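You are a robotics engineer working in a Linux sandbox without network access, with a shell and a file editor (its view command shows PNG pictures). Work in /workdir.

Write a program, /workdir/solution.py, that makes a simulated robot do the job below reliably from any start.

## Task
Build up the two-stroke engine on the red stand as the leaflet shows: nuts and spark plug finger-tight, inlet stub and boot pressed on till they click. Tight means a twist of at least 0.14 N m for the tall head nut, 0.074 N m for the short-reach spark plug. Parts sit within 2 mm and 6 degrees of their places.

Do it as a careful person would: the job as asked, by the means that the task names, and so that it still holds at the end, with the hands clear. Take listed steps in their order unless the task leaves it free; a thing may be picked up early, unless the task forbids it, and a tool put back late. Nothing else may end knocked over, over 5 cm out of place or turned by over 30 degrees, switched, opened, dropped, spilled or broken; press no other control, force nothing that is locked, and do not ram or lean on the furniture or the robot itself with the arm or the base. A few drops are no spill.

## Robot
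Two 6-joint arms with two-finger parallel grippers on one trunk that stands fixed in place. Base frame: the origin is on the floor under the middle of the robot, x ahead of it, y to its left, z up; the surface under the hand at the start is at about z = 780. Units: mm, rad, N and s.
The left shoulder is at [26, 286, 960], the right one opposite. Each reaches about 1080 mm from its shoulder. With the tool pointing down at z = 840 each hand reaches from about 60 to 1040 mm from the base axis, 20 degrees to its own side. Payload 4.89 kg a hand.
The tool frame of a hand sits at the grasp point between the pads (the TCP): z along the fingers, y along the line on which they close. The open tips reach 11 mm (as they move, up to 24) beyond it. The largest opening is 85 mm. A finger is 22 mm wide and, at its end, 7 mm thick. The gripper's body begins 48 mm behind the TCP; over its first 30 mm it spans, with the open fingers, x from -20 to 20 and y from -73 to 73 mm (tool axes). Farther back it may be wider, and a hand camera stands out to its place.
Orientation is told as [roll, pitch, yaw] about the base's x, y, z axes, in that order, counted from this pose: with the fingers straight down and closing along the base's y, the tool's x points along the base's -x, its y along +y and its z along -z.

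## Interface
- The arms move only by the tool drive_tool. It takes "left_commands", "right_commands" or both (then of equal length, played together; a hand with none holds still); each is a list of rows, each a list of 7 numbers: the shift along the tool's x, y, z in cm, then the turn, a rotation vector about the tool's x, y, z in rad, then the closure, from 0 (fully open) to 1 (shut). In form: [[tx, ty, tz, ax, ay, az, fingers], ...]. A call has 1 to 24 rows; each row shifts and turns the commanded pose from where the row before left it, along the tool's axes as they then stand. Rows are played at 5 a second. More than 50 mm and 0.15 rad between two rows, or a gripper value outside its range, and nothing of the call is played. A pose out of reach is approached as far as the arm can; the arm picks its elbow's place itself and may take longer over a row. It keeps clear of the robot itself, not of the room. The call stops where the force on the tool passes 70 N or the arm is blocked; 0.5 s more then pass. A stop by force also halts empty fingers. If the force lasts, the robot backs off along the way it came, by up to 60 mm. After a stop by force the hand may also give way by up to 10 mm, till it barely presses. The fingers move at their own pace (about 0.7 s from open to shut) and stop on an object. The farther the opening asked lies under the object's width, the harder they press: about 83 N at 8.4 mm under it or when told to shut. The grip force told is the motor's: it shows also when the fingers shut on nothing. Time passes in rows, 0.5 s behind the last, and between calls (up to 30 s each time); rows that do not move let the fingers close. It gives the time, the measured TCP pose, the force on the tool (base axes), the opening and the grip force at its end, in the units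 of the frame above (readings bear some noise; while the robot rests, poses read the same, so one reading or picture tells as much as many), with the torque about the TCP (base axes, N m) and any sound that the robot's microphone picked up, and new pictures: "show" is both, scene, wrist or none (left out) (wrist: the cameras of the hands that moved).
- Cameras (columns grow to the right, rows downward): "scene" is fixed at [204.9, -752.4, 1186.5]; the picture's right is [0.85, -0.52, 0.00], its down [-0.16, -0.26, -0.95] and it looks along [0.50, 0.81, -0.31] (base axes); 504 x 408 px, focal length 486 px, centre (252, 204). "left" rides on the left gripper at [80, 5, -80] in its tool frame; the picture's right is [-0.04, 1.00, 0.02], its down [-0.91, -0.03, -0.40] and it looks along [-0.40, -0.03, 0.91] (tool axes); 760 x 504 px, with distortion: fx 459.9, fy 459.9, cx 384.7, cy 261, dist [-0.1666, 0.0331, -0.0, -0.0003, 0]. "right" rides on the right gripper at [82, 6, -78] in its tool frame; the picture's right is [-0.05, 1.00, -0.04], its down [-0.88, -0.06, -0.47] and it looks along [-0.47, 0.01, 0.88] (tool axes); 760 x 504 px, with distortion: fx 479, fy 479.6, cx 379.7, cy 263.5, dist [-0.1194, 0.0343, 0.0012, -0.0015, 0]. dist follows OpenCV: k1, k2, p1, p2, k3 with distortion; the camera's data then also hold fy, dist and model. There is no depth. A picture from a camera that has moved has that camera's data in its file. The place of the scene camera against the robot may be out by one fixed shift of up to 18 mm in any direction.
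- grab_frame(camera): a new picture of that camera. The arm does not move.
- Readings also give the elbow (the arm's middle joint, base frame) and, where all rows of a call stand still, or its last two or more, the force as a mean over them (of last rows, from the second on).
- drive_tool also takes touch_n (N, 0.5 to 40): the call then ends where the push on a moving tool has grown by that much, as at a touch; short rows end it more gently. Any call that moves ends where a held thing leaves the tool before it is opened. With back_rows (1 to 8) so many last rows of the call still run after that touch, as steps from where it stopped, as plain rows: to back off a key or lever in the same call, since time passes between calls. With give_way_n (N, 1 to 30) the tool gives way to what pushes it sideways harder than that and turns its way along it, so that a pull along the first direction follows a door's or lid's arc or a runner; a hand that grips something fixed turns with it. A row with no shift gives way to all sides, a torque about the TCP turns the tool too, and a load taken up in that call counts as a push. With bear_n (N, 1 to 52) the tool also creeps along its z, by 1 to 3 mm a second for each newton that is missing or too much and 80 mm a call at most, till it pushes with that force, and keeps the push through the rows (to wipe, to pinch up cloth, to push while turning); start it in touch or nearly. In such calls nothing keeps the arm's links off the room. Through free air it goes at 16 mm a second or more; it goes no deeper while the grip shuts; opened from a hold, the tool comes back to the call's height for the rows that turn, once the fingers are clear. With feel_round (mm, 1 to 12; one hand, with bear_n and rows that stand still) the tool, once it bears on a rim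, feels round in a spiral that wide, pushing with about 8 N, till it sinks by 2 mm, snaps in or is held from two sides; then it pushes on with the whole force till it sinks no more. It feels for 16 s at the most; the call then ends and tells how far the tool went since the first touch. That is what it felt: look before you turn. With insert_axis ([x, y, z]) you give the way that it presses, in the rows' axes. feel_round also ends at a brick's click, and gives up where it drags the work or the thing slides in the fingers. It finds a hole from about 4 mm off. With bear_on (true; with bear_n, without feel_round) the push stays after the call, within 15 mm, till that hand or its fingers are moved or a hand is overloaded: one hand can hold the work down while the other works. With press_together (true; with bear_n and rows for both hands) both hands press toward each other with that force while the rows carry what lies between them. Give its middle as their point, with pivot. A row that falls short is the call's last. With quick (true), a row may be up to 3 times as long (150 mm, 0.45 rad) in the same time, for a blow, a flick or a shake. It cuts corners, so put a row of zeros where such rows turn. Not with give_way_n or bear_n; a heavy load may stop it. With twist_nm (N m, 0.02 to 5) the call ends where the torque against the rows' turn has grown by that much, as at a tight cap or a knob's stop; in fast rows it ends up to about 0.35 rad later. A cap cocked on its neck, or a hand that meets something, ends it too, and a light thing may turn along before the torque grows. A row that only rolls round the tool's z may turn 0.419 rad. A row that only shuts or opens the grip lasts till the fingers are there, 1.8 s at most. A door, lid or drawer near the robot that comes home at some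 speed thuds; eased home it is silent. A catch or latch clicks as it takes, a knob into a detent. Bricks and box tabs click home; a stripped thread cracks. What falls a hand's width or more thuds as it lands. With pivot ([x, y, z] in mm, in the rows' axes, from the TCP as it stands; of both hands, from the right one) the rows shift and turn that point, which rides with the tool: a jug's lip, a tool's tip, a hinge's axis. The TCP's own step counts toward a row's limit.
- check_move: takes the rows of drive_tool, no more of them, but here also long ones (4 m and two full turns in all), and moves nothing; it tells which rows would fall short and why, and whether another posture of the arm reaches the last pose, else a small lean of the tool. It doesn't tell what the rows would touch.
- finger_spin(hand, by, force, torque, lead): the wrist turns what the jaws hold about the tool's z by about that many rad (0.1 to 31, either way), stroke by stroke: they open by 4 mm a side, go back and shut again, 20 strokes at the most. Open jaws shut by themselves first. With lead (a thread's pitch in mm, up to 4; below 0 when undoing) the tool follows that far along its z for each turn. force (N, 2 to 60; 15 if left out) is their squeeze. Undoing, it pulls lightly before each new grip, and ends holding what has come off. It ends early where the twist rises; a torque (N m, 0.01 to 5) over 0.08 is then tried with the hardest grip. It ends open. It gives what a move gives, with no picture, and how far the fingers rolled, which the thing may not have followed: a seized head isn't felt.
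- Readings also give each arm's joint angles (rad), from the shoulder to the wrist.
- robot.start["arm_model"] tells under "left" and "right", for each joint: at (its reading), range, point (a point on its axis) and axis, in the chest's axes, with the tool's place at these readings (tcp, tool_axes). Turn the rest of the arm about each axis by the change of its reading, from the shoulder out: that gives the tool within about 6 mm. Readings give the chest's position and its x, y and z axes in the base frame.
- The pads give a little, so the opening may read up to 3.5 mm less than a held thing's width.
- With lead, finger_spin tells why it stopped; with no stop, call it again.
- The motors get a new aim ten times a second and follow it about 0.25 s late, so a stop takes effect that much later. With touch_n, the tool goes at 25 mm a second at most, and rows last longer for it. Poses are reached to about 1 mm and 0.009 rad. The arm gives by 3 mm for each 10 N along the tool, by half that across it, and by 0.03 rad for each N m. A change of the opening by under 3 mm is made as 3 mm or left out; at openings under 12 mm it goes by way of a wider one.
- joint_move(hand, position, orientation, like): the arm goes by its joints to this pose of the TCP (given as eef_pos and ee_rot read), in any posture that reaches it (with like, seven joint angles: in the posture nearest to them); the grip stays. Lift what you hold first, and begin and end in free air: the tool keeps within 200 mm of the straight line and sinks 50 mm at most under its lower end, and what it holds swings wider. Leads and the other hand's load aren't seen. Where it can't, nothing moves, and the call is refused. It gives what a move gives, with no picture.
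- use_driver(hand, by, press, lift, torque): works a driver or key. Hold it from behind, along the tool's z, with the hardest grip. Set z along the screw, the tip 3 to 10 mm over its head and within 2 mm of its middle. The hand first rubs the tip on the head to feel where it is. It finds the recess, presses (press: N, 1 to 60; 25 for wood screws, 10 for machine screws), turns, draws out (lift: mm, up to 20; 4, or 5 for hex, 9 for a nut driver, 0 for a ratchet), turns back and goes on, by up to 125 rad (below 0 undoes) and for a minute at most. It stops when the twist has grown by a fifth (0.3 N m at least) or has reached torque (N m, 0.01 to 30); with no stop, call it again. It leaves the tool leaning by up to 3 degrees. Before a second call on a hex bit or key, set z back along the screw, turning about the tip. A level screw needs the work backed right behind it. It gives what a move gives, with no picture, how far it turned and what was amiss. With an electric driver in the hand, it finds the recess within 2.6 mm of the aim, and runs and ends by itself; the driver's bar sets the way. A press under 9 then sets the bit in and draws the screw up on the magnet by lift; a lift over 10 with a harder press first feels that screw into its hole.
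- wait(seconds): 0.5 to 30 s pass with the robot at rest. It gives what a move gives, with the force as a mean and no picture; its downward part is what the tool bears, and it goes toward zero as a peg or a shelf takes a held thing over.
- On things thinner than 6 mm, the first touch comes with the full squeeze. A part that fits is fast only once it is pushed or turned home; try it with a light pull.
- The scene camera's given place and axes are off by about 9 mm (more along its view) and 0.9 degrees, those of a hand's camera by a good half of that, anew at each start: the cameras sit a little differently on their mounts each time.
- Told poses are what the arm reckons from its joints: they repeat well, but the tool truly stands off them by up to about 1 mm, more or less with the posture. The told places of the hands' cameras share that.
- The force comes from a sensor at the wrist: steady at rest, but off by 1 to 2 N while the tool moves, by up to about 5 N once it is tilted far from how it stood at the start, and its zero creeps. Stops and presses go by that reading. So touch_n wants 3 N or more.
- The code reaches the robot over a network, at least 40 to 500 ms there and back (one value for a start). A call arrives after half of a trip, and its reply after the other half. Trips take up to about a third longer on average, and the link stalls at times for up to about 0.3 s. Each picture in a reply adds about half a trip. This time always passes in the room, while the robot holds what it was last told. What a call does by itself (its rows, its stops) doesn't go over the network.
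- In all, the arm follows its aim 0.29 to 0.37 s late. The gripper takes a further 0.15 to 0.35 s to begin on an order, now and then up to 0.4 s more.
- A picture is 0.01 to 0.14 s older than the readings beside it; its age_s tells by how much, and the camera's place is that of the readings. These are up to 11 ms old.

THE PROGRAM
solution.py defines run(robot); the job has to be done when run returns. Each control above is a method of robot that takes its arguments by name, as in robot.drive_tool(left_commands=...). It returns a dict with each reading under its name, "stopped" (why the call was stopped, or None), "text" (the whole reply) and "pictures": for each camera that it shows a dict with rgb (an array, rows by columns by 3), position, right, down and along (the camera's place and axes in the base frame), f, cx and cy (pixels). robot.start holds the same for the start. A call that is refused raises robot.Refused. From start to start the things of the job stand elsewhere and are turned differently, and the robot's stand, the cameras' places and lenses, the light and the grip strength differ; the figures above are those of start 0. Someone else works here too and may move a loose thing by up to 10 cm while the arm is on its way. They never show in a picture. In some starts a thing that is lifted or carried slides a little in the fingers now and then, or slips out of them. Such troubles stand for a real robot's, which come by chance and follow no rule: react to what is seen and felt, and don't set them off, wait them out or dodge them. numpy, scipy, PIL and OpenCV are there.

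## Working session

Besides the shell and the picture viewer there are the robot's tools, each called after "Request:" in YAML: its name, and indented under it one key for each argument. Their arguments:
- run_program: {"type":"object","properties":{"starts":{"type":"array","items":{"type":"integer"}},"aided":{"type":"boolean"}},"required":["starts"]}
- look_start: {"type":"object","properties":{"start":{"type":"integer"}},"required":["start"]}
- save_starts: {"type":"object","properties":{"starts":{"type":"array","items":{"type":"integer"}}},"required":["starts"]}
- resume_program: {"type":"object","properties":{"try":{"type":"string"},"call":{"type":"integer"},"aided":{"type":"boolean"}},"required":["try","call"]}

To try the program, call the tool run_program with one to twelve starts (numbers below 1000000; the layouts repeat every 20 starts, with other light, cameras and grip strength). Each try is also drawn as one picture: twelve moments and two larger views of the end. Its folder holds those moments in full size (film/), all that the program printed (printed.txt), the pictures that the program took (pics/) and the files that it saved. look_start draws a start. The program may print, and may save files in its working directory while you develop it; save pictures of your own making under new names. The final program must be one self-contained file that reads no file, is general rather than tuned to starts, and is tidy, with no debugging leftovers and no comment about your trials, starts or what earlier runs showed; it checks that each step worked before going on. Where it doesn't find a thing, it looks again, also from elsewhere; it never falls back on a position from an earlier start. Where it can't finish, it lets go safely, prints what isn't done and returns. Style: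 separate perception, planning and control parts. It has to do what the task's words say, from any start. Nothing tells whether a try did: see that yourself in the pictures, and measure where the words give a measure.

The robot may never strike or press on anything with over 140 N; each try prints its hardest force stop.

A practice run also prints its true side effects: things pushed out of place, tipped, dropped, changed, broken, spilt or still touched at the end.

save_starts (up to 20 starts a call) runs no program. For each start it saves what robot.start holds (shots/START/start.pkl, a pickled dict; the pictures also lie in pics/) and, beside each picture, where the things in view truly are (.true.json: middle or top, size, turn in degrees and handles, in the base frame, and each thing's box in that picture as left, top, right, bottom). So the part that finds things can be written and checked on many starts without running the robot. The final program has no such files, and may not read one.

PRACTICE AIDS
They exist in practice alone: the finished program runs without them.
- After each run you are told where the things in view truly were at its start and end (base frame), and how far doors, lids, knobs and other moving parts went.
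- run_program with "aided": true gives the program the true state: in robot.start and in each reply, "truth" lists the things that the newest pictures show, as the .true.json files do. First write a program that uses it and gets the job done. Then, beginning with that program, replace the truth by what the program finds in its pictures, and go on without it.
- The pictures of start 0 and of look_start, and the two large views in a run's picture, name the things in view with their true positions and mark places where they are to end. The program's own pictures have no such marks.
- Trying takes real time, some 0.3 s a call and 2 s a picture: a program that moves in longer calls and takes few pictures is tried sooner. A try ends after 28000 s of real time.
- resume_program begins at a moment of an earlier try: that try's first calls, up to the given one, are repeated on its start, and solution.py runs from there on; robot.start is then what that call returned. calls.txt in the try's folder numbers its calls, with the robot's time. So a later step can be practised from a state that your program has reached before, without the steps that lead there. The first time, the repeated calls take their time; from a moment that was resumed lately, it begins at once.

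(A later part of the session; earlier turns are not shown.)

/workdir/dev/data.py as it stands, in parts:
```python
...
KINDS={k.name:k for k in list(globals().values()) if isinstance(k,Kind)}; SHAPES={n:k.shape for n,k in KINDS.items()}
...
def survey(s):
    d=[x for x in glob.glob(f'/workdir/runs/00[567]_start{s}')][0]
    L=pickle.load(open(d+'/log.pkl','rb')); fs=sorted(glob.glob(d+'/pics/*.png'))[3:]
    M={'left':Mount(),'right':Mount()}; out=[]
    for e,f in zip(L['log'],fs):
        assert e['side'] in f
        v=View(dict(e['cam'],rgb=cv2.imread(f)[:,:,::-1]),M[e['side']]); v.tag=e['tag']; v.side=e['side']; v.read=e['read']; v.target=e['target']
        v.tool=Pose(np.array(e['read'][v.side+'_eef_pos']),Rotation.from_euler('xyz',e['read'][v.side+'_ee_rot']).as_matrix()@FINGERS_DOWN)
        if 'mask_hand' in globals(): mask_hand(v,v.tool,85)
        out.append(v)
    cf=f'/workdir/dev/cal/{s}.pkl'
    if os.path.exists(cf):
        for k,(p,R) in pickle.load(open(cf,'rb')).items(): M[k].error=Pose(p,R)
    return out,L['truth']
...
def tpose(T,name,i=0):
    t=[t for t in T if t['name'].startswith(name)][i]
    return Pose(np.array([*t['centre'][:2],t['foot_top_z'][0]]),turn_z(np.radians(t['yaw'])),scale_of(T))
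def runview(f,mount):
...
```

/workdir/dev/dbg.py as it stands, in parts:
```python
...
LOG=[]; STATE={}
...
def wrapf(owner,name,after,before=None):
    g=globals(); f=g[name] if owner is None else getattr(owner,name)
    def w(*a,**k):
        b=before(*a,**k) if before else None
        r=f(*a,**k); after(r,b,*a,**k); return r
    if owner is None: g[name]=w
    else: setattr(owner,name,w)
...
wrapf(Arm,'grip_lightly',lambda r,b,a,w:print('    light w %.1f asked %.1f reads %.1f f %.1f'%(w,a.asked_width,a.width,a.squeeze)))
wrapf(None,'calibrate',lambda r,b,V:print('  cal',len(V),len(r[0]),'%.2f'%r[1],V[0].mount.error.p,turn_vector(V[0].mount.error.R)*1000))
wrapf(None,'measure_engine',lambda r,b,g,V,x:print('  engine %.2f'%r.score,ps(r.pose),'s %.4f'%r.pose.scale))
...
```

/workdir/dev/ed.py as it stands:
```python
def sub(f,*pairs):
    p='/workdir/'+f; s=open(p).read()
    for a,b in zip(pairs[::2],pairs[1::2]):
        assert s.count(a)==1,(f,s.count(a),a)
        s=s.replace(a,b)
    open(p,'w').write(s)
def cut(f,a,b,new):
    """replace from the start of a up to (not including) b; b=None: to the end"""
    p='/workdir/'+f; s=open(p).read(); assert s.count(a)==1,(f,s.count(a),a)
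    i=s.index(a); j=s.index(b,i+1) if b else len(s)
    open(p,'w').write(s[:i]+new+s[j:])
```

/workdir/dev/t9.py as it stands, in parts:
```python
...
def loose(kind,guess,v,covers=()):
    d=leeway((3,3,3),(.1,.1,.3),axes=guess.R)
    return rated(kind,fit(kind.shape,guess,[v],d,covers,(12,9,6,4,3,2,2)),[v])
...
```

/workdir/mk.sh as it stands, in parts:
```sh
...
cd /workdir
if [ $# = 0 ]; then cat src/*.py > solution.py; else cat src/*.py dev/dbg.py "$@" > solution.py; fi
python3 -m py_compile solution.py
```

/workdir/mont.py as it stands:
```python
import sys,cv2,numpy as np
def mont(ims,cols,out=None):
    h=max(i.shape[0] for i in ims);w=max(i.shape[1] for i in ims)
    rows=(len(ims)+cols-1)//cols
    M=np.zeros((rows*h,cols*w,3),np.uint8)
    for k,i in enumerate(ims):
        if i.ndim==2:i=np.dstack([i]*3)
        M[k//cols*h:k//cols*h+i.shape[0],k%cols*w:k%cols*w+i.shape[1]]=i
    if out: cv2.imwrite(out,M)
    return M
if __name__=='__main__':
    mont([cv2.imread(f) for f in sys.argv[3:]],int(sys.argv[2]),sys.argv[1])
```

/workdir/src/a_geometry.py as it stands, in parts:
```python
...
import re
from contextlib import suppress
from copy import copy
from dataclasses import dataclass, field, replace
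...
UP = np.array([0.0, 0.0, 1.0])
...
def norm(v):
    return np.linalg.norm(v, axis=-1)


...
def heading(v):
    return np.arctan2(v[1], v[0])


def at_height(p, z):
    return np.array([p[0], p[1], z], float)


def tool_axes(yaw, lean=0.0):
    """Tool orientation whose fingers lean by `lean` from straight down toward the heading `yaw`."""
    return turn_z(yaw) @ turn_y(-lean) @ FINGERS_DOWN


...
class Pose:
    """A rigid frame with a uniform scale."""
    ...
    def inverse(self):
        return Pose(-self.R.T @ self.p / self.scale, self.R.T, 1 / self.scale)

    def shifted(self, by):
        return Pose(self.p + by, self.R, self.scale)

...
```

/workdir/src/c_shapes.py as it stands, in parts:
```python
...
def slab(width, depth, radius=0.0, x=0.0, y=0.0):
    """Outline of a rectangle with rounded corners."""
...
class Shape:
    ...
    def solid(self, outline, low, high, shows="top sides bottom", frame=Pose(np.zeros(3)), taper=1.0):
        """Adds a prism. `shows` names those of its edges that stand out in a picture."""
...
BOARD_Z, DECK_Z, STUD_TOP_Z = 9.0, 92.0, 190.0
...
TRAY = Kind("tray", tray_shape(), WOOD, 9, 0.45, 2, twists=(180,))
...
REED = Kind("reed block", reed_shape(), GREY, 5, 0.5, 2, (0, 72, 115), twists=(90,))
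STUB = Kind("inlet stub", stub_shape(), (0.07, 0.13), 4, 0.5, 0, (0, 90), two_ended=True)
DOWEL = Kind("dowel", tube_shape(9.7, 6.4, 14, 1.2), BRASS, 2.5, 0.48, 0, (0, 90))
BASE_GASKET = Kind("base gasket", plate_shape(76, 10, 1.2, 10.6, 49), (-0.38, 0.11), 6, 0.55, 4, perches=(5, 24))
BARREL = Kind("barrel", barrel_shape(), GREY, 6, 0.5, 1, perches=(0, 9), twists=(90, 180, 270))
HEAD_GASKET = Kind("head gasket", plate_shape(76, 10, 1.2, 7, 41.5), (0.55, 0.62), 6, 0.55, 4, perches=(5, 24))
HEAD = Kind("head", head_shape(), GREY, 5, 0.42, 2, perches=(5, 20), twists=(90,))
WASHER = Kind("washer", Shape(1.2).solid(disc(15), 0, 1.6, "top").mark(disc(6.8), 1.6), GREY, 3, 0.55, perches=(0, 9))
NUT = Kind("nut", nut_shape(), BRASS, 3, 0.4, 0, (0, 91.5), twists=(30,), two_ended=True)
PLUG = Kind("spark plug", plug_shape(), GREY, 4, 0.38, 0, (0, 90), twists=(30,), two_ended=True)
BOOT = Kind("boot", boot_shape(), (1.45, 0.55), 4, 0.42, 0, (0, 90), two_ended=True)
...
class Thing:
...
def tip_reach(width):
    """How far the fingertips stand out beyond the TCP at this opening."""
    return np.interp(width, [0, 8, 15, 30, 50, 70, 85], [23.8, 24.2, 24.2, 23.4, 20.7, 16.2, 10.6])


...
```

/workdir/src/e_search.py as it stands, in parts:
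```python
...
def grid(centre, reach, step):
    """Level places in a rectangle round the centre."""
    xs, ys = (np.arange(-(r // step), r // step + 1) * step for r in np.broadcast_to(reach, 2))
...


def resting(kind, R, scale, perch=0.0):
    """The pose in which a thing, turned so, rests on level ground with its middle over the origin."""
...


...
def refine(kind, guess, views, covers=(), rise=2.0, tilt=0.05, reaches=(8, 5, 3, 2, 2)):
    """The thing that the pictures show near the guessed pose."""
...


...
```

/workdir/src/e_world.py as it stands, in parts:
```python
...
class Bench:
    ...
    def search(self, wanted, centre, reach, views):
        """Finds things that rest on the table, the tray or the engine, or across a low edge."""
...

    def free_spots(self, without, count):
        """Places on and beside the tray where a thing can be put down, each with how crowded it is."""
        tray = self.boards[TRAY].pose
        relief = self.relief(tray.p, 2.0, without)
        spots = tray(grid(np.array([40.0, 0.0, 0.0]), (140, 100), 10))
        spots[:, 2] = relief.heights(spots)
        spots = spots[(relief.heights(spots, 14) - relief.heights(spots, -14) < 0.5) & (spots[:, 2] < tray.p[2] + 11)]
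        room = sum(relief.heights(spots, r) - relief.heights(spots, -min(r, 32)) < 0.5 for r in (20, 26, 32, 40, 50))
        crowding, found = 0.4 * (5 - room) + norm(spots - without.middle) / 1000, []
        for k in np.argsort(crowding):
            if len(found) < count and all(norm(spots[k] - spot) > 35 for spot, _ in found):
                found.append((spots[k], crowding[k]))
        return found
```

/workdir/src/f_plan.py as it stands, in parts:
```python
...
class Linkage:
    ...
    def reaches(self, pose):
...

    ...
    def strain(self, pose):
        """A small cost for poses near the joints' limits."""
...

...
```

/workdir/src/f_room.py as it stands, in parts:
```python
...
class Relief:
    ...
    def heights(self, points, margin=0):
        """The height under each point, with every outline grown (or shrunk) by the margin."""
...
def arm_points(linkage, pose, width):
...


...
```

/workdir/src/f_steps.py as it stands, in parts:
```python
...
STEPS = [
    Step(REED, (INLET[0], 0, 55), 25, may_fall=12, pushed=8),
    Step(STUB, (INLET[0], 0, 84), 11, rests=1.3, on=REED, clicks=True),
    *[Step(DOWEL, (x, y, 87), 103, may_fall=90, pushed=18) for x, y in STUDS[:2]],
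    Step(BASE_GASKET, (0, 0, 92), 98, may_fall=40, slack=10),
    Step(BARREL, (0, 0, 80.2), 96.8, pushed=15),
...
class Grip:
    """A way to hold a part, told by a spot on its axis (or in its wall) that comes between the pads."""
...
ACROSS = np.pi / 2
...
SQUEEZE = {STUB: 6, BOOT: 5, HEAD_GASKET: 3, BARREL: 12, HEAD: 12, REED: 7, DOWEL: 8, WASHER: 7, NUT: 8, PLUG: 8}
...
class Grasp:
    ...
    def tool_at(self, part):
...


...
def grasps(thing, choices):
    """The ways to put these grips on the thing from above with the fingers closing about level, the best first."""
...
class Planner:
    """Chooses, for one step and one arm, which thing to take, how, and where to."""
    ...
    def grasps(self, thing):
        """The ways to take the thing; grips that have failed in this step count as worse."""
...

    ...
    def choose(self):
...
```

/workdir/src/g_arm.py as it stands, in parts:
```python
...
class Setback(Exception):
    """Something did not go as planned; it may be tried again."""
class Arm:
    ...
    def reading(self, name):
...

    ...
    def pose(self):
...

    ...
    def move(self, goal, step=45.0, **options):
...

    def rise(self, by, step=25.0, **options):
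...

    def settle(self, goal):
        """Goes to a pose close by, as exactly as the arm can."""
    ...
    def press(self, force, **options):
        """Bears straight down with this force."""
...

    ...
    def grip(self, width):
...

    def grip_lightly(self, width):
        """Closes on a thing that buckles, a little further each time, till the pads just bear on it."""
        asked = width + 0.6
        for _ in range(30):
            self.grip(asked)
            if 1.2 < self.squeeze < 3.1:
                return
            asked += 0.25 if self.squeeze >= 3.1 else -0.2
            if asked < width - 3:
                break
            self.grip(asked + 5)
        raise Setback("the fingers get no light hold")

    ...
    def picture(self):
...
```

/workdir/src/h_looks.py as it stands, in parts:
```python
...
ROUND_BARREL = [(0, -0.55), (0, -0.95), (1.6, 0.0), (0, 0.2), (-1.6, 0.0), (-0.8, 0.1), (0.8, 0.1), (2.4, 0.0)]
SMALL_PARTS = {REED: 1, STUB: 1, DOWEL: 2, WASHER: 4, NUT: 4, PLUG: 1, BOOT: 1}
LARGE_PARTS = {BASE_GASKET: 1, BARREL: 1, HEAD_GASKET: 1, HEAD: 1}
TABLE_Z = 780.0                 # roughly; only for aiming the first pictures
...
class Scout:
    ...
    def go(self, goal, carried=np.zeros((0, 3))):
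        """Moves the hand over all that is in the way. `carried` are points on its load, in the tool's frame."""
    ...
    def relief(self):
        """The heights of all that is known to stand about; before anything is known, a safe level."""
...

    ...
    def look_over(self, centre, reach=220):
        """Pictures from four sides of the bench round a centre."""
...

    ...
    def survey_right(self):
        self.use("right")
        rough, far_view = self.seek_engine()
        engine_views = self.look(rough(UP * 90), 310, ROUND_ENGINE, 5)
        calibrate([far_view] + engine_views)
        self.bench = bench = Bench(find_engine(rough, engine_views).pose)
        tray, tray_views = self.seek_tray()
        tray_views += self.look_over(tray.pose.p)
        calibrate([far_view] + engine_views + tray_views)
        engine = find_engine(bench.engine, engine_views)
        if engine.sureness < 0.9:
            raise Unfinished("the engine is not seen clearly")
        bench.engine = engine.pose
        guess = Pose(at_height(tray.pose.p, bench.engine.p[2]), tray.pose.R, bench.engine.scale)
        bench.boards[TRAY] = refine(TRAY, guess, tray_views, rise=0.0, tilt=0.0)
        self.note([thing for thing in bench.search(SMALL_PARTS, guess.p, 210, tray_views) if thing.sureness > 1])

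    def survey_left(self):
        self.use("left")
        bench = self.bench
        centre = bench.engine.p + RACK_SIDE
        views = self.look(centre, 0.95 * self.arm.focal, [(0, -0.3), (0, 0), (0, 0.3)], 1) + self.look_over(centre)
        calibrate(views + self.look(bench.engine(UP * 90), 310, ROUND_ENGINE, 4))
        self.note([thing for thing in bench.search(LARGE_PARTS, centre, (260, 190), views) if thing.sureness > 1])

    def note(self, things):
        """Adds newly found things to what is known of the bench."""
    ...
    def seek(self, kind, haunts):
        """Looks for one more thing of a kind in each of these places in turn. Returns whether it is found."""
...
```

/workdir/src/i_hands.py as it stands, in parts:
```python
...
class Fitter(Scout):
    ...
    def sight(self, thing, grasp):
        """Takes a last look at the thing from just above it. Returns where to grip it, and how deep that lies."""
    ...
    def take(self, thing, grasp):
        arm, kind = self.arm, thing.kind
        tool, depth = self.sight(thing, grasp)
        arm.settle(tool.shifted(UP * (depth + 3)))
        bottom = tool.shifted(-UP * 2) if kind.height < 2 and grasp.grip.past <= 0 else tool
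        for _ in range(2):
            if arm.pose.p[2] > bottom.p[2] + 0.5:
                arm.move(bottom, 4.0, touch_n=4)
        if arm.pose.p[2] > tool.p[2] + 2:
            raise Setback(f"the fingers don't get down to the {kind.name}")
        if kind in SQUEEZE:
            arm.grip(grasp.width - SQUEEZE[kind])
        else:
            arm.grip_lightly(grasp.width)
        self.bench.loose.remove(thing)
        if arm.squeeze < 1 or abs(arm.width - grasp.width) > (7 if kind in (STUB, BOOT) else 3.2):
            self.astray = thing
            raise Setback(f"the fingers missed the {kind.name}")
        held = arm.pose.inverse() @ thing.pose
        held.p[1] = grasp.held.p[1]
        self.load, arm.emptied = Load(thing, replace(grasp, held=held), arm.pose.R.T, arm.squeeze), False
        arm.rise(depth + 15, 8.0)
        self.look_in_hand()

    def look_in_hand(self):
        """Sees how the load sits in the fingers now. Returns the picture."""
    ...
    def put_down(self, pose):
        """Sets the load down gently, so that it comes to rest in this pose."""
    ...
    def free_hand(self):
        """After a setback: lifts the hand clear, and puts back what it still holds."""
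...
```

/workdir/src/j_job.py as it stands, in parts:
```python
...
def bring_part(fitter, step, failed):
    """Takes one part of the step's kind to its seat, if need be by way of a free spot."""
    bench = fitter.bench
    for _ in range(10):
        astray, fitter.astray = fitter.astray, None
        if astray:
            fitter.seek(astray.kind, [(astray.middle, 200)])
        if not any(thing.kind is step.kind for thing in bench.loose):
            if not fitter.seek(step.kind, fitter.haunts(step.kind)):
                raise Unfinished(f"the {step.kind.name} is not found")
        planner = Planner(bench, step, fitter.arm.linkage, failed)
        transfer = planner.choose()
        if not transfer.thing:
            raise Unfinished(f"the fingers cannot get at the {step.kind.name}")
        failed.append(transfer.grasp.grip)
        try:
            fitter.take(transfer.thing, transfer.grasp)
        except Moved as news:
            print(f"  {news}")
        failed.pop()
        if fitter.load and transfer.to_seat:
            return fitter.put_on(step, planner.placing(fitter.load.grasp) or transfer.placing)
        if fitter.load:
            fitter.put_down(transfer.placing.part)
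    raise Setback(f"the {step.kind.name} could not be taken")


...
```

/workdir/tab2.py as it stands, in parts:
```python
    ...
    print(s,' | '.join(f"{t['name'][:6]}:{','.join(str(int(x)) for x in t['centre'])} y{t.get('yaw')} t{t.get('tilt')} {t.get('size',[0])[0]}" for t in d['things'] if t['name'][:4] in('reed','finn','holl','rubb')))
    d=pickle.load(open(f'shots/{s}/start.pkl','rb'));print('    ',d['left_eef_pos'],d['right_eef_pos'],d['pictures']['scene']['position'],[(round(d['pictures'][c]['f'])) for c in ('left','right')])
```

```bash
cd /workdir; sed -n '95,299p' src/c_shapes.py; cd dev; python3 -c "
from data import *
F=[Thing(KINDS[n],Pose(p,R,k),c) for n,p,R,k,c in pickle.load(open('cal/f9.pkl','rb'))]
T=F[-1]; print(T.pose.p,np.degrees(T.pose.yaw),T.pose.scale)
for f in F[:-5]: print(f.kind.name,T.pose.inverse()(f.middle),round(np.degrees(f.pose.tilt)))
"; grep -n -A12 "def finger_boxes" ../src/*.py
```

```text
        sight, centre, (middles, radii) = unit(eye - points), points.mean(0), self.balls
        off_sight = norm(np.cross(middles - centre, unit(eye - centre)))
        for normals, offsets in compress(self.planes, off_sight < radii + norm(points - centre).max()):
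            rate = sight @ normals.T
            rate[np.abs(rate) < 1e-9] = 1e-9
            meet = (offsets + margin - points @ normals.T) / rate
            enter = np.where(rate < 0, meet, 0).max(1)
            hidden |= np.maximum(enter, 0) < np.where(rate > 0, meet, np.inf).min(1)
        return hidden

    def outline_from(self, eye, most=2000):
        """Places and tangents of the edges that are visible from eye."""
        facing = np.einsum("nij,nj->ni", self.edges[:, 2:], eye - self.edges[:, 0]) > 0
        edges = self.edges[np.where(self.sharp, facing.any(1), facing[:, 0] != facing[:, 1])]
        edges = edges[np.linspace(0, len(edges) - 1, min(most, len(edges))).round().astype(int)]
        edges = edges[~self.hides(edges[:, 0], eye)]
        return edges[:, 0], edges[:, 1]

    def distance(self, points):
        """A lower bound of each point's distance from the body, below zero inside it."""
        return np.min([(points @ normals.T - offsets).max(-1) for normals, offsets in self.planes], 0)


STUDS = np.array([(-28.0, -28.0), (28.0, 28.0), (28.0, -28.0), (-28.0, 28.0)])   # dowels go on the first two
INLET = np.array([74.0, 0.0, 80.0])
BOARD_Z, DECK_Z, STUD_TOP_Z = 9.0, 92.0, 190.0
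FACING_FRONT = Pose(np.zeros(3), turn([np.pi / 2, 0, 0]))


def crankcase_shape():
    shape = Shape(3.0, 130)
    shape.solid(slab(210, 150, 0, 14), 0, 12, "top")
    shape.solid(slab(82, 82, 13), 12, DECK_Z, "top").mark(disc(47.4), DECK_Z)
    shape.solid(disc(40), DECK_Z, 116.6, "top sides")
    shape.solid(slab(44, 50, 1, INLET[0]), 25, INLET[2], "top").mark(slab(25.5, 31.5, 1, INLET[0]), INLET[2])
    shape.solid(slab(160, 50, 0, 25), 25, 56, "")
    shape.solid(disc(56, 0, 45), -66, -41, "", FACING_FRONT).solid(disc(13, 0, 45), 41, 66, "", FACING_FRONT)
    for k, (x, y) in enumerate(STUDS):
        shape.solid(disc(5.6, x, y), DECK_Z, 174, "sides").solid(disc(6, x, y), 174, STUD_TOP_Z, "top sides")
        if k < 2:
            shape.mark(disc(10.3, x, y), DECK_Z)
    return shape


def plate_shape(side, radius, height, hole, bore, bevel=0.0):
    shape = Shape().solid(slab(side, side, radius), 0, height - bevel, "top").mark(disc(bore), height)
    for x, y in STUDS:
        shape.mark(disc(hole, x, y), height)
    return shape


def barrel_shape():
    shape = plate_shape(84, 13, 79, 10.3, 40.4, 1.1)
    shape.solid(disc(27, 0, 36.8), 42, 53.8, "top sides", FACING_FRONT).mark(disc(20.7, 0, 36.8), 53.8, 1, FACING_FRONT)
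    return shape.solid(slab(47, 12.5, 0, 0, 36.8), 50.5, 53.8, frame=FACING_FRONT)


def head_shape():
    shape = Shape().solid(slab(84, 84, 14), 0, 8, "top")
    for x, y in STUDS:
        shape.solid(disc(16.6, x, y), 8, 17.6, "top").mark(disc(7, x, y), 18)
    shape.solid(disc(23), 8, 11.2, "top").mark(disc(14.7), 11.2)
    fins = [(25, x, y) for x in (-29, 29) for y in (-14, -7, 0, 7, 14)]
    fins += [(29, 0, side * y) for side in (-1, 1) for y in (21, 28, 35, 40.6)]
    for length, x, y in fins:
        shape.solid(slab(length, 2, 0, x, y), 8, 23.6, "top")
    return shape


def reed_shape():
    shape = Shape().solid(slab(40, 46, 5), 25, 29, "top bottom")
    shape.solid(disc(21.7), 29, 40, "top sides").mark(disc(17), 40)
    wedge = np.array([(-2.0, 0.0), (2.0, 0.0), (12.0, 25.0), (-12.0, 25.0)])
    return shape.solid(wedge, -15, 15, frame=FACING_FRONT)


def tube_shape(outer, inner, height, spacing):
    return Shape(spacing).solid(disc(outer), 0, height).mark(disc(inner), height).mark(disc(inner), 0, -1)


def nut_shape():
    shape = Shape(1.2).solid(disc(13.7), 0, 1.3).solid(disc(12, sides=6), 1.3, 19.6, "top sides")
    return shape.mark(disc(6), 20).mark(disc(7.6), 0, -1)


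def plug_shape():
    shape = Shape(1.2).solid(disc(13.6), 0, 10.3, "sides bottom").solid(disc(19.2), 10.3, 18, "sides bottom")
    shape.solid(disc(20.6, sides=6), 18, 26).solid(disc(12.4), 26, 52, "sides")
    return shape.solid(disc(12.4), 52, 54, "sides", taper=0.55).solid(disc(6), 54, 61, "top sides")


def boot_shape():
    shape = Shape().solid(disc(20.6), 0, 26, "sides bottom").mark(disc(13), 0, -1)
    shape.solid(disc(20.6), 26, 29, "sides", taper=0.87).solid(disc(18), 29, 42, "sides")
    return shape.solid(disc(18), 42, 44, "top sides", taper=0.83)


def stub_shape():
    return tube_shape(30.6, 22.4, 32, 2.0).solid(disc(30.7), 19.7, 27.1, "top bottom")


def tray_shape():
    """The board for the small parts, with its posts, pegs and nests."""
    shape = Shape(3.0, 120).solid(slab(229, 259), 0, BOARD_Z, "top")
    for x in (-84.5, -40.5, 3.5, 47.5):
        shape.solid(disc(11, x, -99), BOARD_Z, 18, "").solid(disc(4.5, x, -51.5), BOARD_Z, 16.5, "")
    for diameter, x, y, top in [(4, -84.5, -2, 15), (4, -40.5, -2, 15), (10, 73.5, 20, 18.5), (18, 0, 78, 14),
                                (24.5, 74, 88, 21.5)]:
        shape.solid(disc(diameter, x, y), BOARD_Z, top, "top")
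    for side in (-1, 1):
        shape.solid(slab(6.5, 39.5, 0, -72 + side * 16.5, 78.5), BOARD_Z, 35.5, "top")
        shape.solid(slab(26.5, 6.5, 0, -72, 78.5 + side * 19), BOARD_Z, 28.5, "top")
    return shape


def rack_shape():
    """The board for the large parts. The origin is under the base gasket, and x points away from the head gasket."""
    shape = Shape(3.0, 120).solid(slab(260, 283, 0, -70, 76.5), 0, BOARD_Z, "top")
    return shape.solid(slab(28, 84), BOARD_Z, 24, "").solid(slab(24, 84, 0, -135), BOARD_Z, 24, "")


@dataclass(eq=False)
class Kind:
    """What the things of one sort look like, and how they may be found."""
    name: str
    shape: Shape
    tint: tuple                 # redness and yellowness
    step: float                 # how finely it has to be searched for
    sure: float                 # score from which it counts as found
    folds: int = 0              # into how many like sectors it parts round its axis; 0 if it is round
    tilts: tuple = (0,)         # degrees from upright at which it can rest
    perches: tuple = (0,)       # heights over the ground at which it rests
    twists: tuple = ()          # degrees round its axis that leave it looking nearly the same
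    two_ended: bool = False     # whether it looks nearly the same end for end

    @cached_property
    def height(self):
        return self.shape.skin[:, 2].max()

    @cached_property
    def radius(self):
        return norm(self.shape.skin[:, :2]).max()

    @property
    def middle(self):
        return UP * self.height / 2


GREY, BRASS, WOOD = (0.02, 0.06), (0.2, 0.62), (0.2, 0.42)
CRANKCASE = Kind("crankcase", crankcase_shape(), (0.1, 0.1), 9, 0.45, 1)
TRAY = Kind("tray", tray_shape(), WOOD, 9, 0.45, 2, twists=(180,))
RACK = Kind("rack", rack_shape(), WOOD, 9, 0.45, 1)
REED = Kind("reed block", reed_shape(), GREY, 5, 0.5, 2, (0, 72, 115), twists=(90,))
STUB = Kind("inlet stub", stub_shape(), (0.07, 0.13), 4, 0.5, 0, (0, 90), two_ended=True)
DOWEL = Kind("dowel", tube_shape(9.7, 6.4, 14, 1.2), BRASS, 2.5, 0.48, 0, (0, 90))
BASE_GASKET = Kind("base gasket", plate_shape(76, 10, 1.2, 10.6, 49), (-0.38, 0.11), 6, 0.55, 4, perches=(5, 24))
BARREL = Kind("barrel", barrel_shape(), GREY, 6, 0.5, 1, perches=(0, 9), twists=(90, 180, 270))
HEAD_GASKET = Kind("head gasket", plate_shape(76, 10, 1.2, 7, 41.5), (0.55, 0.62), 6, 0.55, 4, perches=(5, 24))
HEAD = Kind("head", head_shape(), GREY, 5, 0.42, 2, perches=(5, 20), twists=(90,))
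WASHER = Kind("washer", Shape(1.2).solid(disc(15), 0, 1.6, "top").mark(disc(6.8), 1.6), GREY, 3, 0.55, perches=(0, 9))
NUT = Kind("nut", nut_shape(), BRASS, 3, 0.4, 0, (0, 91.5), twists=(30,), two_ended=True)
PLUG = Kind("spark plug", plug_shape(), GREY, 4, 0.38, 0, (0, 90), twists=(30,), two_ended=True)
BOOT = Kind("boot", boot_shape(), (1.45, 0.55), 4, 0.42, 0, (0, 90), two_ended=True)


@dataclass(eq=False)
class Thing:
    kind: Kind
    pose: Pose
    score: float = 0.0          # how well the pictures bear it out

    @property
    def middle(self):
        return self.pose(self.kind.middle)

    @property
    def sureness(self):
        return self.score / self.kind.sure


OPEN = 85.0


def tip_reach(width):
    """How far the fingertips stand out beyond the TCP at this opening."""
    return np.interp(width, [0, 8, 15, 30, 50, 70, 85], [23.8, 24.2, 24.2, 23.4, 20.7, 16.2, 10.6])


def finger_boxes(width):
    """The finger on the tool's +y side, as boxes of (half width, y from, y to, z from, z to)."""
    face, tip = width / 2, tip_reach(width)
    return [(11, face, face + 7.5, tip - 38, tip), (8, face + 7, face + 14, tip - 38, tip - 4),
            (14, face + 3, face + 31, tip - 62, tip - 38), (20, 0, face + 31, -78, -48)]


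def mask_hand(view, tool, width):
    """Marks the part of the picture that the fingers cover."""
    for half, near, far, back, tip in finger_boxes(width)[:3]:
        corners = np.array([(x, y, z) for x in (-half, half) for y in (near, far) for z in (back, tip)])
        for side in (1, -1):
            pixels = view.project(tool(corners * [1, side, 1]))
            cv2.fillConvexPoly(view.free, cv2.convexHull(pixels.round().astype(np.int32)), 0)
    view.free = cv2.erode(view.free, np.ones((7, 7)))


[ 452.28 -131.74  779.04] -89.54940138614634 0.9747681842973588
boot [ 87.45 -19.11  18.99] 90
reed block [  94.54 -113.12   28.43] 0
spark plug [115.89 105.23  18.77] 90
inlet stub [ 8.03 39.03 24.46] 0
washer [  3.92 -99.99  18.8 ] 0
washer [-83.98 -99.92  18.8 ] 0
washer [ -40.38 -100.14   18.8 ] 0
washer [  47.87 -100.09   18.8 ] 0
nut [ 32.46 -39.37  16.18] 92
dowel [-66.41  87.85  16.  ] 0
nut [ 38.94 111.3   16.18] 92
dowel [-25.72 -10.35  16.  ] 0
nut [129.57  55.16   7.18] 92
nut [70.99 45.01 16.18] 91
../src/c_shapes.py:283:def finger_boxes(width):
../src/c_shapes.py-284-    """The finger on the tool's +y side, as boxes of (half width, y from, y to, z from, z to)."""
../src/c_shapes.py-285-    face, tip = width / 2, tip_reach(width)
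../src/c_shapes.py-286-    return [(11, face, face + 7.5, tip - 38, tip), (8, face + 7, face + 14, tip - 38, tip - 4),
../src/c_shapes.py-287-            (14, face + 3, face + 31, tip - 62, tip - 38), (20, 0, face + 31, -78, -48)]
../src/c_shapes.py-288-
../src/c_shapes.py-289-
../src/c_shapes.py-290-def mask_hand(view, tool, width):
../src/c_shapes.py-291-    """Marks the part of the picture that the fingers cover."""
../src/c_shapes.py-292-    for half, near, far, back, tip in finger_boxes(width)[:3]:
../src/c_shapes.py-293-        corners = np.array([(x, y, z) for x in (-half, half) for y in (near, far) for z in (back, tip)])
../src/c_shapes.py-294-        for side in (1, -1):
../src/c_shapes.py-295-            pixels = view.project(tool(corners * [1, side, 1]))
```

```bash
cd /workdir; cat src/f_plan.py src/e_search.py; cat dev/ed.py; ls shots | head -30 | tr '\n' ' '
```

```text
# =====================================================================================
# Planning: what an arm can reach
# =====================================================================================

class Linkage:
    """The arm's geometry, for the posture with the elbow up in which it starts."""

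    def __init__(self, model, chest):
        points, axes = np.array(model["point"], float), np.array(model["axis"], float)
        self.base = points[0] + chest
        self.offset = (points[6] - points[0]) @ axes[1]
        self.hand = abs((np.array(model["tcp"]) - points[5]) @ axes[6])
        self.wrist = abs((points[6] - points[5]) @ axes[5])
        self.span = norm(points[3] - points[0]) + norm(points[4] - points[3])

    def neutral(self, p, axis):
        """The tool's axes with the last joint at zero, the normal of the arm's plane and the forearm's end."""
        centre = p - self.hand * axis
        out = (centre - self.base) * FLAT
        normal = turn_z(heading(out) - np.arcsin(np.clip(self.offset / norm(out), -1, 1)))[:, 1]
        x = unit(np.cross(normal, axis))
        return np.array([x, np.cross(axis, x), axis]).T, normal, centre + self.wrist * x - self.offset * normal

    def roll(self, pose):
        return heading(self.neutral(pose.p, pose.axis)[0].T @ pose.R[:, 0])

    def reaches(self, pose):
        _, normal, forearm_end = self.neutral(pose.p, pose.axis)
        return (168 < norm(forearm_end - self.base) < self.span - 4 and abs(normal @ pose.axis) < 0.85
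                and abs(self.roll(pose)) < 2.9)

    def drawn_in(self, pose):
        """The pose, brought nearer on the level if the arm would have to stretch fully for it."""
        out = self.neutral(pose.p, pose.axis)[2] - self.base
        return pose.shifted(-unit(out * FLAT) * max(0.0, norm(out[:2]) - np.sqrt((self.span - 2) ** 2 - out[2] ** 2)))

    def knuckles(self, pose):
        """Points on the housings of the three wrist joints."""
        _, normal, forearm_end = self.neutral(pose.p, pose.axis)
        middles = np.array([pose.p - self.hand * pose.axis, forearm_end + self.offset * normal, forearm_end])
        return (middles[:, None] + 62 * unit(list(product((-1, 0, 1), repeat=3)))).reshape(-1, 3)

    def strain(self, pose):
        """A small cost for poses near the joints' limits."""
        _, normal, forearm_end = self.neutral(pose.p, pose.axis)
        stretch = max(0.0, norm(forearm_end - self.base) - self.span + 60) / 30
        return 0.03 * self.roll(pose) ** 2 + 2 * (normal @ pose.axis) ** 4 + stretch ** 2

    def between(self, start, goal, step):
        """Poses along a straight line on which the last joint turns within its range."""
        swing = turn_vector(turn_between(start.axis, goal.axis))
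        first, last = self.roll(start), self.roll(goal)
        count = int(np.ceil(max(norm(goal.p - start.p) / step, np.hypot(norm(swing), last - first) / 0.12, 1)))
        poses = []
        for share in np.arange(1, count + 1) / count:
            p = start.p + share * (goal.p - start.p)
            axes = self.neutral(p, turn(share * swing) @ start.axis)[0]
            poses.append(self.drawn_in(Pose(p, axes @ turn_z(first + share * (last - first)))))
        return poses


# =====================================================================================
# Perception: finding things
# =====================================================================================

def grid(centre, reach, step):
    """Level places in a rectangle round the centre."""
    xs, ys = (np.arange(-(r // step), r // step + 1) * step for r in np.broadcast_to(reach, 2))
    return centre + np.stack(np.meshgrid(xs, ys, [0.0]), -1).reshape(-1, 3)


def resting(kind, R, scale, perch=0.0):
    """The pose in which a thing, turned so, rests on level ground with its middle over the origin."""
    pose = Pose(-R @ kind.middle * scale, R, scale)
    return pose.shifted(UP * (perch * scale - pose(kind.shape.skin)[:, 2].min()))


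def stances(kind, scale):
    """All the ways in which a thing may stand or lie."""
    poses = []
    for tilt in np.radians(kind.tilts):
        sector = 2 * np.pi if tilt else 2 * np.pi / kind.folds if kind.folds else 0.0
        count = max(1, round(sector * (kind.height / 2 if tilt else kind.radius) / (1.5 * kind.step)))
        for perch in kind.perches:
            poses += [resting(kind, turn_z(sector * k / count) @ turn_y(tilt), scale, perch) for k in range(count)]
    return poses


def busiest(kind, places, views, share):
    """That share of the places at which the pictures show the most edges."""
    total, seen = np.zeros(len(places)), np.full(len(places), 0.3)
    for view in views:
        pixels = view.project(places + kind.middle)
        size = int(max(2 * kind.radius, kind.height) * view.focal[0] / norm(places.mean(0) - view.pose.p)) + 3
        total += np.sqrt(np.abs(sample(cv2.blur(norm(view.edges) ** 2, (size, size)), pixels))) * view.sees(pixels)
        seen += view.sees(pixels)
    return places[np.argsort(-total / seen)[:max(5000, int(share * len(places)))]]


def sweep(shape, poses, places, views, step, count):
    """Tries every pose at every place, and returns the best few, no two of them close together."""
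    scores = np.zeros((len(places), len(poses)))
    seen = np.full(len(places), 0.7)
    tiles = np.unique((places[:, :2] - places[:, :2].min(0)) // 130, axis=0, return_inverse=True)[1].ravel()
    for view in views:
        grain = view.grain(round(max(1.0, 0.6 * step * view.focal[0] / norm(places.mean(0) - view.pose.p)), 1))
        inside = view.sees(view.project(places))
        seen += inside
        for tile in np.unique(tiles[inside]):
            members = np.flatnonzero(inside & (tiles == tile))
            middle = places[members].mean(0)
            for k, pose in enumerate(poses):
                points, tangents = shape.outline_from(pose.inverse()(view.pose.p - middle), shape.detail)
                points, ahead = pose(points), pose(points + tangents)
                angles = 2 * heading((view.project(middle + ahead) - view.project(middle + points)).T)
                found = sample(grain, view.project(places[members, None] + points))
                scores[members, k] -= (found[..., 0] @ np.cos(angles) + found[..., 1] @ np.sin(angles)) / len(points)
    best, rating = scores.argmax(1), scores.max(1) / seen
    found = []
    while len(found) < count and rating.max() > 0:
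        k = rating.argmax()
        found.append(poses[best[k]].shifted(places[k]))
        rating[norm(places - places[k]) < 2.5 * step] = 0
    return found


def rated(kind, pose, views, covers=()):
    return Thing(kind, pose, support(kind.shape, pose, views, covers) * likeness(kind, pose, views))


def best_of(things):
    return max(things, key=lambda thing: thing.score)


def rolled(kind, pose):
    """The pose, and for a hexagon also the one that has corners where the first has flats."""
    return [pose @ Pose(np.zeros(3), turn_z(np.radians(twist))) for twist in (0, *kind.twists * (not kind.folds))]


def refine(kind, guess, views, covers=(), rise=2.0, tilt=0.05, reaches=(8, 5, 3, 2, 2)):
    """The thing that the pictures show near the guessed pose."""
    doubt = leeway((4, 4, rise), (tilt, tilt, 0.2))
    return rated(kind, fit(kind.shape, guess, views, doubt, covers, reaches), views, covers)


def right_way_round(thing, views, covers=(), **how):
    """Chooses among the poses in which the thing would look nearly the same."""
    kind = thing.kind
    lying = bool(abs(thing.pose.axis[2]) < 0.7)
    for across, angles in ((True, (-20, 20) * lying), (True, (180,) * kind.two_ended), (False, kind.twists)):
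        pose = thing.pose
        hinge = pose.axis if not across else unit(np.cross(UP, pose.axis)) if lying else pose.R[:, 1]
        guesses = [nudged(pose, np.r_[0, 0, 0, hinge * angle, 0], kind.middle) for angle in np.radians(angles)]
        thing = best_of([thing] + [refine(kind, guess, views, covers, **how) for guess in guesses])
    return thing


def grounded(thing, ground_z, views, covers):
    """The thing at rest on level ground, unless the pictures clearly show it otherwise."""
    kind, pose = thing.kind, thing.pose
    tilt = min(np.radians(kind.tilts), key=lambda tilt: abs(tilt - pose.tilt))
    R = turn(unit(np.cross(UP, pose.axis)) * (tilt - pose.tilt)) @ pose.R
    rest = resting(kind, R, pose.scale).shifted(at_height(thing.middle, ground_z))
    level = refine(kind, rest, views, covers, rise=0.02, tilt=0.001)
    if kind.height > 20 or abs(rest(kind.middle)[2] - thing.middle[2]) > 3:
        level = refine(kind, Pose(thing.middle - R @ kind.middle * pose.scale, R, pose.scale), views, covers, tilt=0.0)
    return level if level.score > 0.88 * thing.score else thing


def polished(thing, views, covers):
    """The thing after a finer search round about, which sets a fit right that has latched onto the wrong edges."""
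    kind = thing.kind
    poses = [Pose(UP * z, turn_z(yaw)) @ thing.pose.shifted(-thing.middle)
             for z in (-6, -3, 0, 3, 6) for yaw in (-0.12, -0.06, 0, 0.06, 0.12)]
    guesses = sweep(kind.shape, poses, grid(thing.middle, 9, 1.5), views, 2, 3)
    return best_of([thing] + [refine(kind, guess, views, covers, reaches=(3, 2, 2, 2)) for guess in guesses])


def candidates(kind, places, views, scale, count, covers=()):
    """The likeliest things of a kind that rest at any of these places."""
    places = busiest(kind, places, views, 0.3)
    guesses = sweep(kind.shape, stances(kind, scale), places, views, kind.step, 6 * count + round(150 / kind.radius) + 2)
    things = sorted((refine(kind, guess, views, covers) for guess in guesses), key=lambda thing: -thing.score)
    things = [right_way_round(thing, views, covers) for thing in things[:count + 2]]
    return [right_way_round(polished(thing, views, covers), views, covers) for thing in things]


def overlap(one, other):
    """Whether the two things would have to share some space."""
    def within(a, b):
        core = a.pose(a.kind.middle + 0.7 * (a.kind.shape.skin - a.kind.middle))
        return np.mean(b.kind.shape.distance(b.pose.inverse()(core)) < -1) > 0.35
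    return within(one, other) or within(other, one) or (one.kind is other.kind and norm(one.middle - other.middle) < 8)


def find_things(wanted, places_for, views, scale, known, covers, doubted):
    """Finds up to so many things of each kind, leaving out those known already."""
    found = []
    seen = [thing for kind, count in wanted.items()
            for thing in candidates(kind, places_for(kind), views, scale, count, covers)]
    for thing in seen:
        thing.score *= 0.7 ** sum(overlap(thing, other) for other in doubted)
    for thing in sorted(seen, key=lambda thing: -thing.sureness):
        room = sum(other.kind is thing.kind for other in found) < wanted[thing.kind]
        if room and not any(overlap(thing, other) for other in [*found, *known]):
            found.append(thing)
    return found


def look_again(thing, view, covers):
    """The thing as one close picture shows it, if it has stayed within a finger's breadth of where it was."""
    kind, pose = thing.kind, thing.pose
    variants = rolled(kind, pose)
    rocking = 0.03 * (len(variants) > 1)
    doubt = leeway((3, 3, 0.0), (rocking, rocking, 0.2 * bool(kind.folds or rocking or pose.tilt > 0.3)))
    centred = [variant.shifted(-thing.middle) for variant in variants]
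    guesses = variants + sweep(kind.shape, centred, grid(thing.middle, 12, 1), [view], 1, 4)
    poses = [fit(kind.shape, guess, [view], doubt, covers, (10, 7, 5, 3, 2, 2)) for guess in guesses]
    seen = best_of(rated(kind, pose, [view], covers) for pose in poses)
    if kind.two_ended and abs(pose.axis[2]) < 0.15:
        swapped = nudged(seen.pose, np.r_[0, 0, 0, UP * np.pi, 0], kind.middle)
        other = rated(kind, fit(kind.shape, swapped, [view], doubt, covers), [view], covers)
        return other if other.score > 1.1 * seen.score else seen
    return seen


def exhaust_side(barrel, views):
    """The barrel's pose among the four that differ only in where the exhaust is, and how clearly it wins."""
    exhaust = BARREL.shape.near(np.array([0, -75, 37]), 33)
    poses = [barrel.pose @ Pose(np.zeros(3), turn_z(k * np.pi / 2)) for k in range(4)]
    evidence = np.array([np.sum(edge_scores(exhaust, pose, views) - 0.3) for pose in poses])
    second, first = np.sort(evidence)[-2:]
    return poses[evidence.argmax()], min(2 * first, first - second)


def in_fingers(kind, held, tool, upright, view):
    """The thing in the fingers, in the tool's frame. `upright` are the room's axes in that frame as it was gripped.

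    One picture tells little of its distance, so it counts as turned or slid only where that fits much better."""
    def best_fit(shift, spin, slides=((0, 0, 0),)):
        doubt = block_diag(shift, guess.R * (spin, spin, 0.04 if kind.folds else 0.3), 0)
        guesses = [pose.shifted(slide) for pose in rolled(kind, guess) for slide in slides]
        return best_of(rated(kind, fit(kind.shape, pose, [view], doubt, (), (10, 7, 5, 3, 2, 2)), [view]) for pose in guesses)

    guess = tool @ held
    snug, sway = tool.R @ upright * (0.6, 0.6, 0.01), 1 / kind.radius
    options = [best_fit(snug, 0.001), best_fit(snug, sway)]
    strayed = [0.25 * max(0.0, norm(thing.middle - guess(kind.middle)) - 1) for thing in options]
    for way in (tool.axis, -UP):
        options.append(best_fit(kind.radius / 30 * np.eye(3) + 3 * np.outer(way, way), sway, np.outer((0, -6, 6, 12), way)))
    handicaps = np.array([strayed[0], strayed[1] + 0.2, 0.45, 0.45]) * (0.3 if kind.folds else 1)
    best = options[np.argmax([thing.score for thing in options] / (1 + handicaps))]
    return replace(best, pose=tool.inverse() @ best.pose)


def sub(f,*pairs):
    p='/workdir/'+f; s=open(p).read()
    for a,b in zip(pairs[::2],pairs[1::2]):
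        assert s.count(a)==1,(f,s.count(a),a)
        s=s.replace(a,b)
    open(p,'w').write(s)
def cut(f,a,b,new):
    """replace from the start of a up to (not including) b; b=None: to the end"""
    p='/workdir/'+f; s=open(p).read(); assert s.count(a)==1,(f,s.count(a),a)
    i=s.index(a); j=s.index(b,i+1) if b else len(s)
    open(p,'w').write(s[:i]+new+s[j:])
0 1 10 1009 1010 11 12 13 14 15 16 17 18 19 2 20 29 3 30 32 4 40 49 5 50 500012 6 7 8 9 
```

```bash
cd /workdir/dev; cat > /tmp/e.py <<'EOF'
import sys; sys.path.insert(0,'/workdir/dev')
from ed import *
cut('src/g_arm.py','        asked = width + 0.6\n','            if asked < width - 3:','''        asked, most = width + 0.6, 3.1
        for _ in range(40):
            self.grip(asked)
            if 1.2 < self.squeeze < most:
                return
            asked, most = (asked + 0.25, most * 1.15) if self.squeeze > 1.2 else (asked - 0.2, most)
''')
sub('src/c_shapes.py','''BOARD_Z, DECK_Z, STUD_TOP_Z = 9.0, 92.0, 190.0
''','''BOARD_Z, DECK_Z, STUD_TOP_Z = 9.0, 92.0, 190.0
NEST = Pose(np.array([-72.0, 78.5, BOARD_Z]))                # the middle of the floor of the walled nest on the tray
NEST_ROOM, NEST_WALL, NEST_DEPTH = (13.25, 15.75), 6.5, 19.5   # half sizes inside; the low walls' thickness and height
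''','''        shape.solid(slab(6.5, 39.5, 0, -72 + side * 16.5, 78.5), BOARD_Z, 35.5, "top")
        shape.solid(slab(26.5, 6.5, 0, -72, 78.5 + side * 19), BOARD_Z, 28.5, "top")
''','''        shape.solid(slab(NEST_WALL, 39.5, 0, side * 16.5, 0), 0, 26.5, "top", NEST)
        shape.solid(slab(26.5, NEST_WALL, 0, 0, side * 19), 0, NEST_DEPTH, "top", NEST)
''')
sub('src/h_looks.py','''        guess = Pose(at_height(tray.pose.p, bench.engine.p[2]), tray.pose.R, bench.engine.scale)
        bench.boards[TRAY] = refine(TRAY, guess, tray_views, rise=0.0, tilt=0.0)
        self.note([thing for thing in bench.search(SMALL_PARTS, guess.p, 210, tray_views) if thing.sureness > 1])
''','''        self.survey_tray(Pose(at_height(tray.pose.p, bench.engine.p[2]), tray.pose.R, bench.engine.scale), tray_views)

    def survey_tray(self, guess, views):
        """Finds the tray and the small parts that are still wanted, afresh."""
        bench = self.bench
        bench.boards[TRAY] = refine(TRAY, guess, views, rise=0.0, tilt=0.0, reaches=(16, 12, 8, 5, 3, 2, 2))
        bench.loose = [thing for thing in bench.loose if thing.kind not in SMALL_PARTS]
        wanted = Counter(step.kind for step in STEPS if step.kind in SMALL_PARTS and step not in bench.fitted)
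        self.note([thing for thing in bench.search(wanted, guess.p, 210, views) if thing.sureness > 1])
''','SMALL_PARTS = {REED: 1, STUB: 1, DOWEL: 2, WASHER: 4, NUT: 4, PLUG: 1, BOOT: 1}','SMALL_PARTS = (REED, STUB, DOWEL, WASHER, NUT, PLUG, BOOT)',
'LARGE_PARTS = {BASE_GASKET: 1, BARREL: 1, HEAD_GASKET: 1, HEAD: 1}','LARGE_PARTS = (BASE_GASKET, BARREL, HEAD_GASKET, HEAD)',
'bench.search(LARGE_PARTS,','bench.search(Counter(LARGE_PARTS),')
sub('src/a_geometry.py','from contextlib import suppress\n','from collections import Counter\nfrom contextlib import suppress\n')
sub('src/e_world.py','''    def free_spots(self''','''    def nested(self, kind):
        """The thing of this kind that lies in the tray's nest, if any."""
        to_nest = (self.boards[TRAY].pose @ NEST).inverse()
        inside = (thing for thing in self.loose if all(np.abs(to_nest(thing.middle)[:2]) < NEST_ROOM))
        return next((thing for thing in inside if thing.kind is kind), None)

    def free_spots(self''')
sub('src/i_hands.py','''        self.bench.loose.remove(thing)
        if arm.squeeze < 1 or''','''        self.lift(thing, grasp, depth + 15)

    def lift(self, thing, grasp, by):
        """Lifts the thing on which the fingers have closed."""
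        arm, kind = self.arm, thing.kind
        self.bench.loose.remove(thing)
        if arm.squeeze < 1 or''','''        arm.rise(depth + 15, 8.0)
        self.look_in_hand()
''','''        arm.rise(by, 8.0)
        self.look_in_hand()

    def fish_out(self, thing):
        """Takes a thing out of the tray's nest, which has room for one finger only, and sets it down in the open.

        That finger drags it up the nearer low wall, and the fingers close on it on top of the wall."""
        arm, bench, tray = self.arm, self.bench, self.bench.boards[TRAY].pose
        nest, skin = tray @ NEST, thing.pose(thing.kind.shape.skin)
        way = nest.R[:, 1] * np.sign((thing.middle - nest.p) @ nest.R[:, 1])
        wall, beyond, depth = np.multiply((NEST_ROOM[1], NEST_ROOM[1] + NEST_WALL, NEST_DEPTH), nest.scale)
        behind, width = np.min((skin - nest.p) @ way) - 2, np.ptp(skin @ way)
        arm.asked_width = opening = beyond + 2.5 - behind
        place = nest.p + way * opening / 2 + UP * (1.5 + tip_reach(opening))
        tool = min((Pose(place, tool_axes(heading(way) + yaw)) for yaw in (ACROSS, -ACROSS)), key=arm.linkage.strain)
        self.go(tool.shifted(way * behind + UP * (depth + 20)))
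        arm.settle(tool.shifted(way * behind + UP * (depth + 10)))
        if arm.move(tool.shifted(way * behind), 3.0, touch_n=5) and arm.pose.p[2] > tool.p[2] + 6:
            raise Setback(f"the finger does not get behind the {thing.kind.name}")
        arm.move(tool.shifted(way * (wall - width + 1.5)), 1.5)
        arm.move(tool.shifted(way * (wall - width + 6) + UP * (depth + 2)), 2.0)
        arm.grip(width - SQUEEZE[thing.kind])
        thing.pose = thing.pose.shifted(way * ((arm.pose.p - thing.middle) @ way) + UP * depth)
        self.lift(thing, Grasp(Grip(width / nest.scale, 0, 0, 0, 0, 0), arm.pose.inverse() @ thing.pose, 0), 20)
        spot = bench.free_spots(thing, 1)[0][0]
        self.put_down(resting(thing.kind, thing.pose.R, nest.scale).shifted(spot))
        self.survey_tray(tray, self.look_over(tray.p))
''')
sub('src/j_job.py','''        if not transfer.thing:
''','''        if not transfer.thing and bench.nested(step.kind):
            fitter.fish_out(bench.nested(step.kind))
            continue
        if not transfer.thing:
''')
sub('dev/dbg.py',"wrapf(None,'calibrate'","""wrapf(Arm,'grip',lambda r,b,a,w:STATE.setdefault('gl',[]).append('%.1f:%.1f'%(w,a.squeeze)) if w>66 and a.squeeze>.5 else 0)
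wrapf(Arm,'grip_lightly',lambda *a:print('    levels',*STATE.pop('gl',[])))
wrapf(None,'calibrate'""")
EOF
python3 /tmp/e.py; python3 - <<'EOF'
import pickle,glob
T={}
for d in glob.glob('/workdir/shots/*/start.pkl'):
    s=pickle.load(open(d,'rb')); T[tuple(round(x) for x in s['left_eef_pos'])]=int(d.split('/')[-2])
open('/workdir/dev/who.py','w').write('WHO=%r\ndef who(robot): return min(WHO.items(),key=lambda kv:norm(np.subtract(kv[0],robot.start["left_eef_pos"])))[1]\n'%T)
EOF
cat > x3.py <<'EOF'

def true(n): print('    TRUE',[(t['centre'],t['foot_top_z']) for t in STATE.get('truth') or [] if t['name'].startswith(n)])
def pinch(f,thing,lean,force,name,yawk=0):
    a,b,k=f.arm,f.bench,thing.kind
    W=15 if k is WASHER else 76
    G=[Grip(W,lean,0,0,0,0,24 if k is WASHER else 4)]
    gs=[g for g in grasps(thing,G) if a.linkage.reaches(g.tool_at(thing.pose))]; rel=b.relief(thing.middle,1.,thing)
    g=min(gs,key=lambda g:a.linkage.strain(g.tool_at(thing.pose))+rel.rise(arm_points(a.linkage,g.tool_at(thing.pose),g.width+6),4))
    g.opening=min(85,g.width+6)
    for _ in range(3):
        try: tool,depth=f.sight(thing,g); break
        except Moved as e:
            print('  ',e)
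            if thing not in b.loose:
                f.seek(k,[(thing.middle,200)]); t=b.loose.pop(); thing.pose=t.pose; b.loose.append(thing)
    if lean:
        low=tool([8*np.sign(lean),0,tip_reach(g.width)-3]); tool=tool.shifted(thing.pose.p+UP*3-low)
    a.settle(tool.shifted(UP*6))
    for _ in range(2): a.move(tool.shifted(-UP*3),1.0,touch_n=3)
    print('   touch at %.1f'%(a.pose.p[2]-tool.p[2]),a.reading('force'))
    a.press(force)
    a.asked_width=g.width-(7 if k is WASHER else 3); a.press(force)
    print('   PINCH',name,'lean',lean,'force',force,'w %.1f (%.1f) f %.1f z %.1f'%(a.width,g.width,a.squeeze,a.pose.p[2]-tool.p[2]))
    a.picture(); a.rise(8,2.0); ok=a.squeeze>2; print('   LIFT #%d w %.1f f %.1f'%(len(LOG),a.width,a.squeeze)); a.picture(); true(name)
    a.rise(-6,2.); a.grip(g.width+6); a.rise(20)
def _run(robot):
    s=who(robot); print('start',s); f=Fitter(robot)
    f.survey_right(); b=f.bench
    if s%20==9:
        t=b.nested(DOWEL); true('holl'); print(b.boards[TRAY].pose.p,b.boards[TRAY].pose.yaw)
        try: f.fish_out(t)
        except Setback as e: print(e); f.arm.picture(); f.free_hand()
        true('holl'); print(b.boards[TRAY].pose.p,b.boards[TRAY].pose.yaw); return
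    k,name,si={0:(WASHER,'head w',8),3:(WASHER,'head w',8),6:(HEAD_GASKET,'copp',6),17:(BASE_GASKET,'gree',4)}[s]
    if k is not WASHER: f.survey_left()
    t=Planner(b,STEPS[si],f.arm.linkage).choose(); f.take(t.thing,t.grasp)
    if k is WASHER: spot=[p for p,c in b.free_spots(t.thing,12) if (p[2]>b.engine.p[2]+4)==(s==0)][0]
    else:
        rel=b.relief(t.thing.middle,2.); P=grid(at_height(t.thing.middle,b.engine.p[2]),220,10); P=P[rel.heights(P,58)<P[:,2]+.5]; spot=P[np.argmin(norm(P-t.thing.middle)+.3*P[:,0])]
    f.put_down(resting(k,t.thing.pose.R,b.engine.scale).shifted(spot)); th=b.loose[-1]; th.pose=resting(k,t.thing.pose.R,b.engine.scale).shifted(spot)
    for lean,force in ((0,3),(0,12),(0,30),(.3,5),(-.7,5),(-.7,20)):
        pinch(f,th,lean,force,name)
EOF
cd ..; ./mk.sh dev/who.py dev/x3.py
```

```text
(no output)
```

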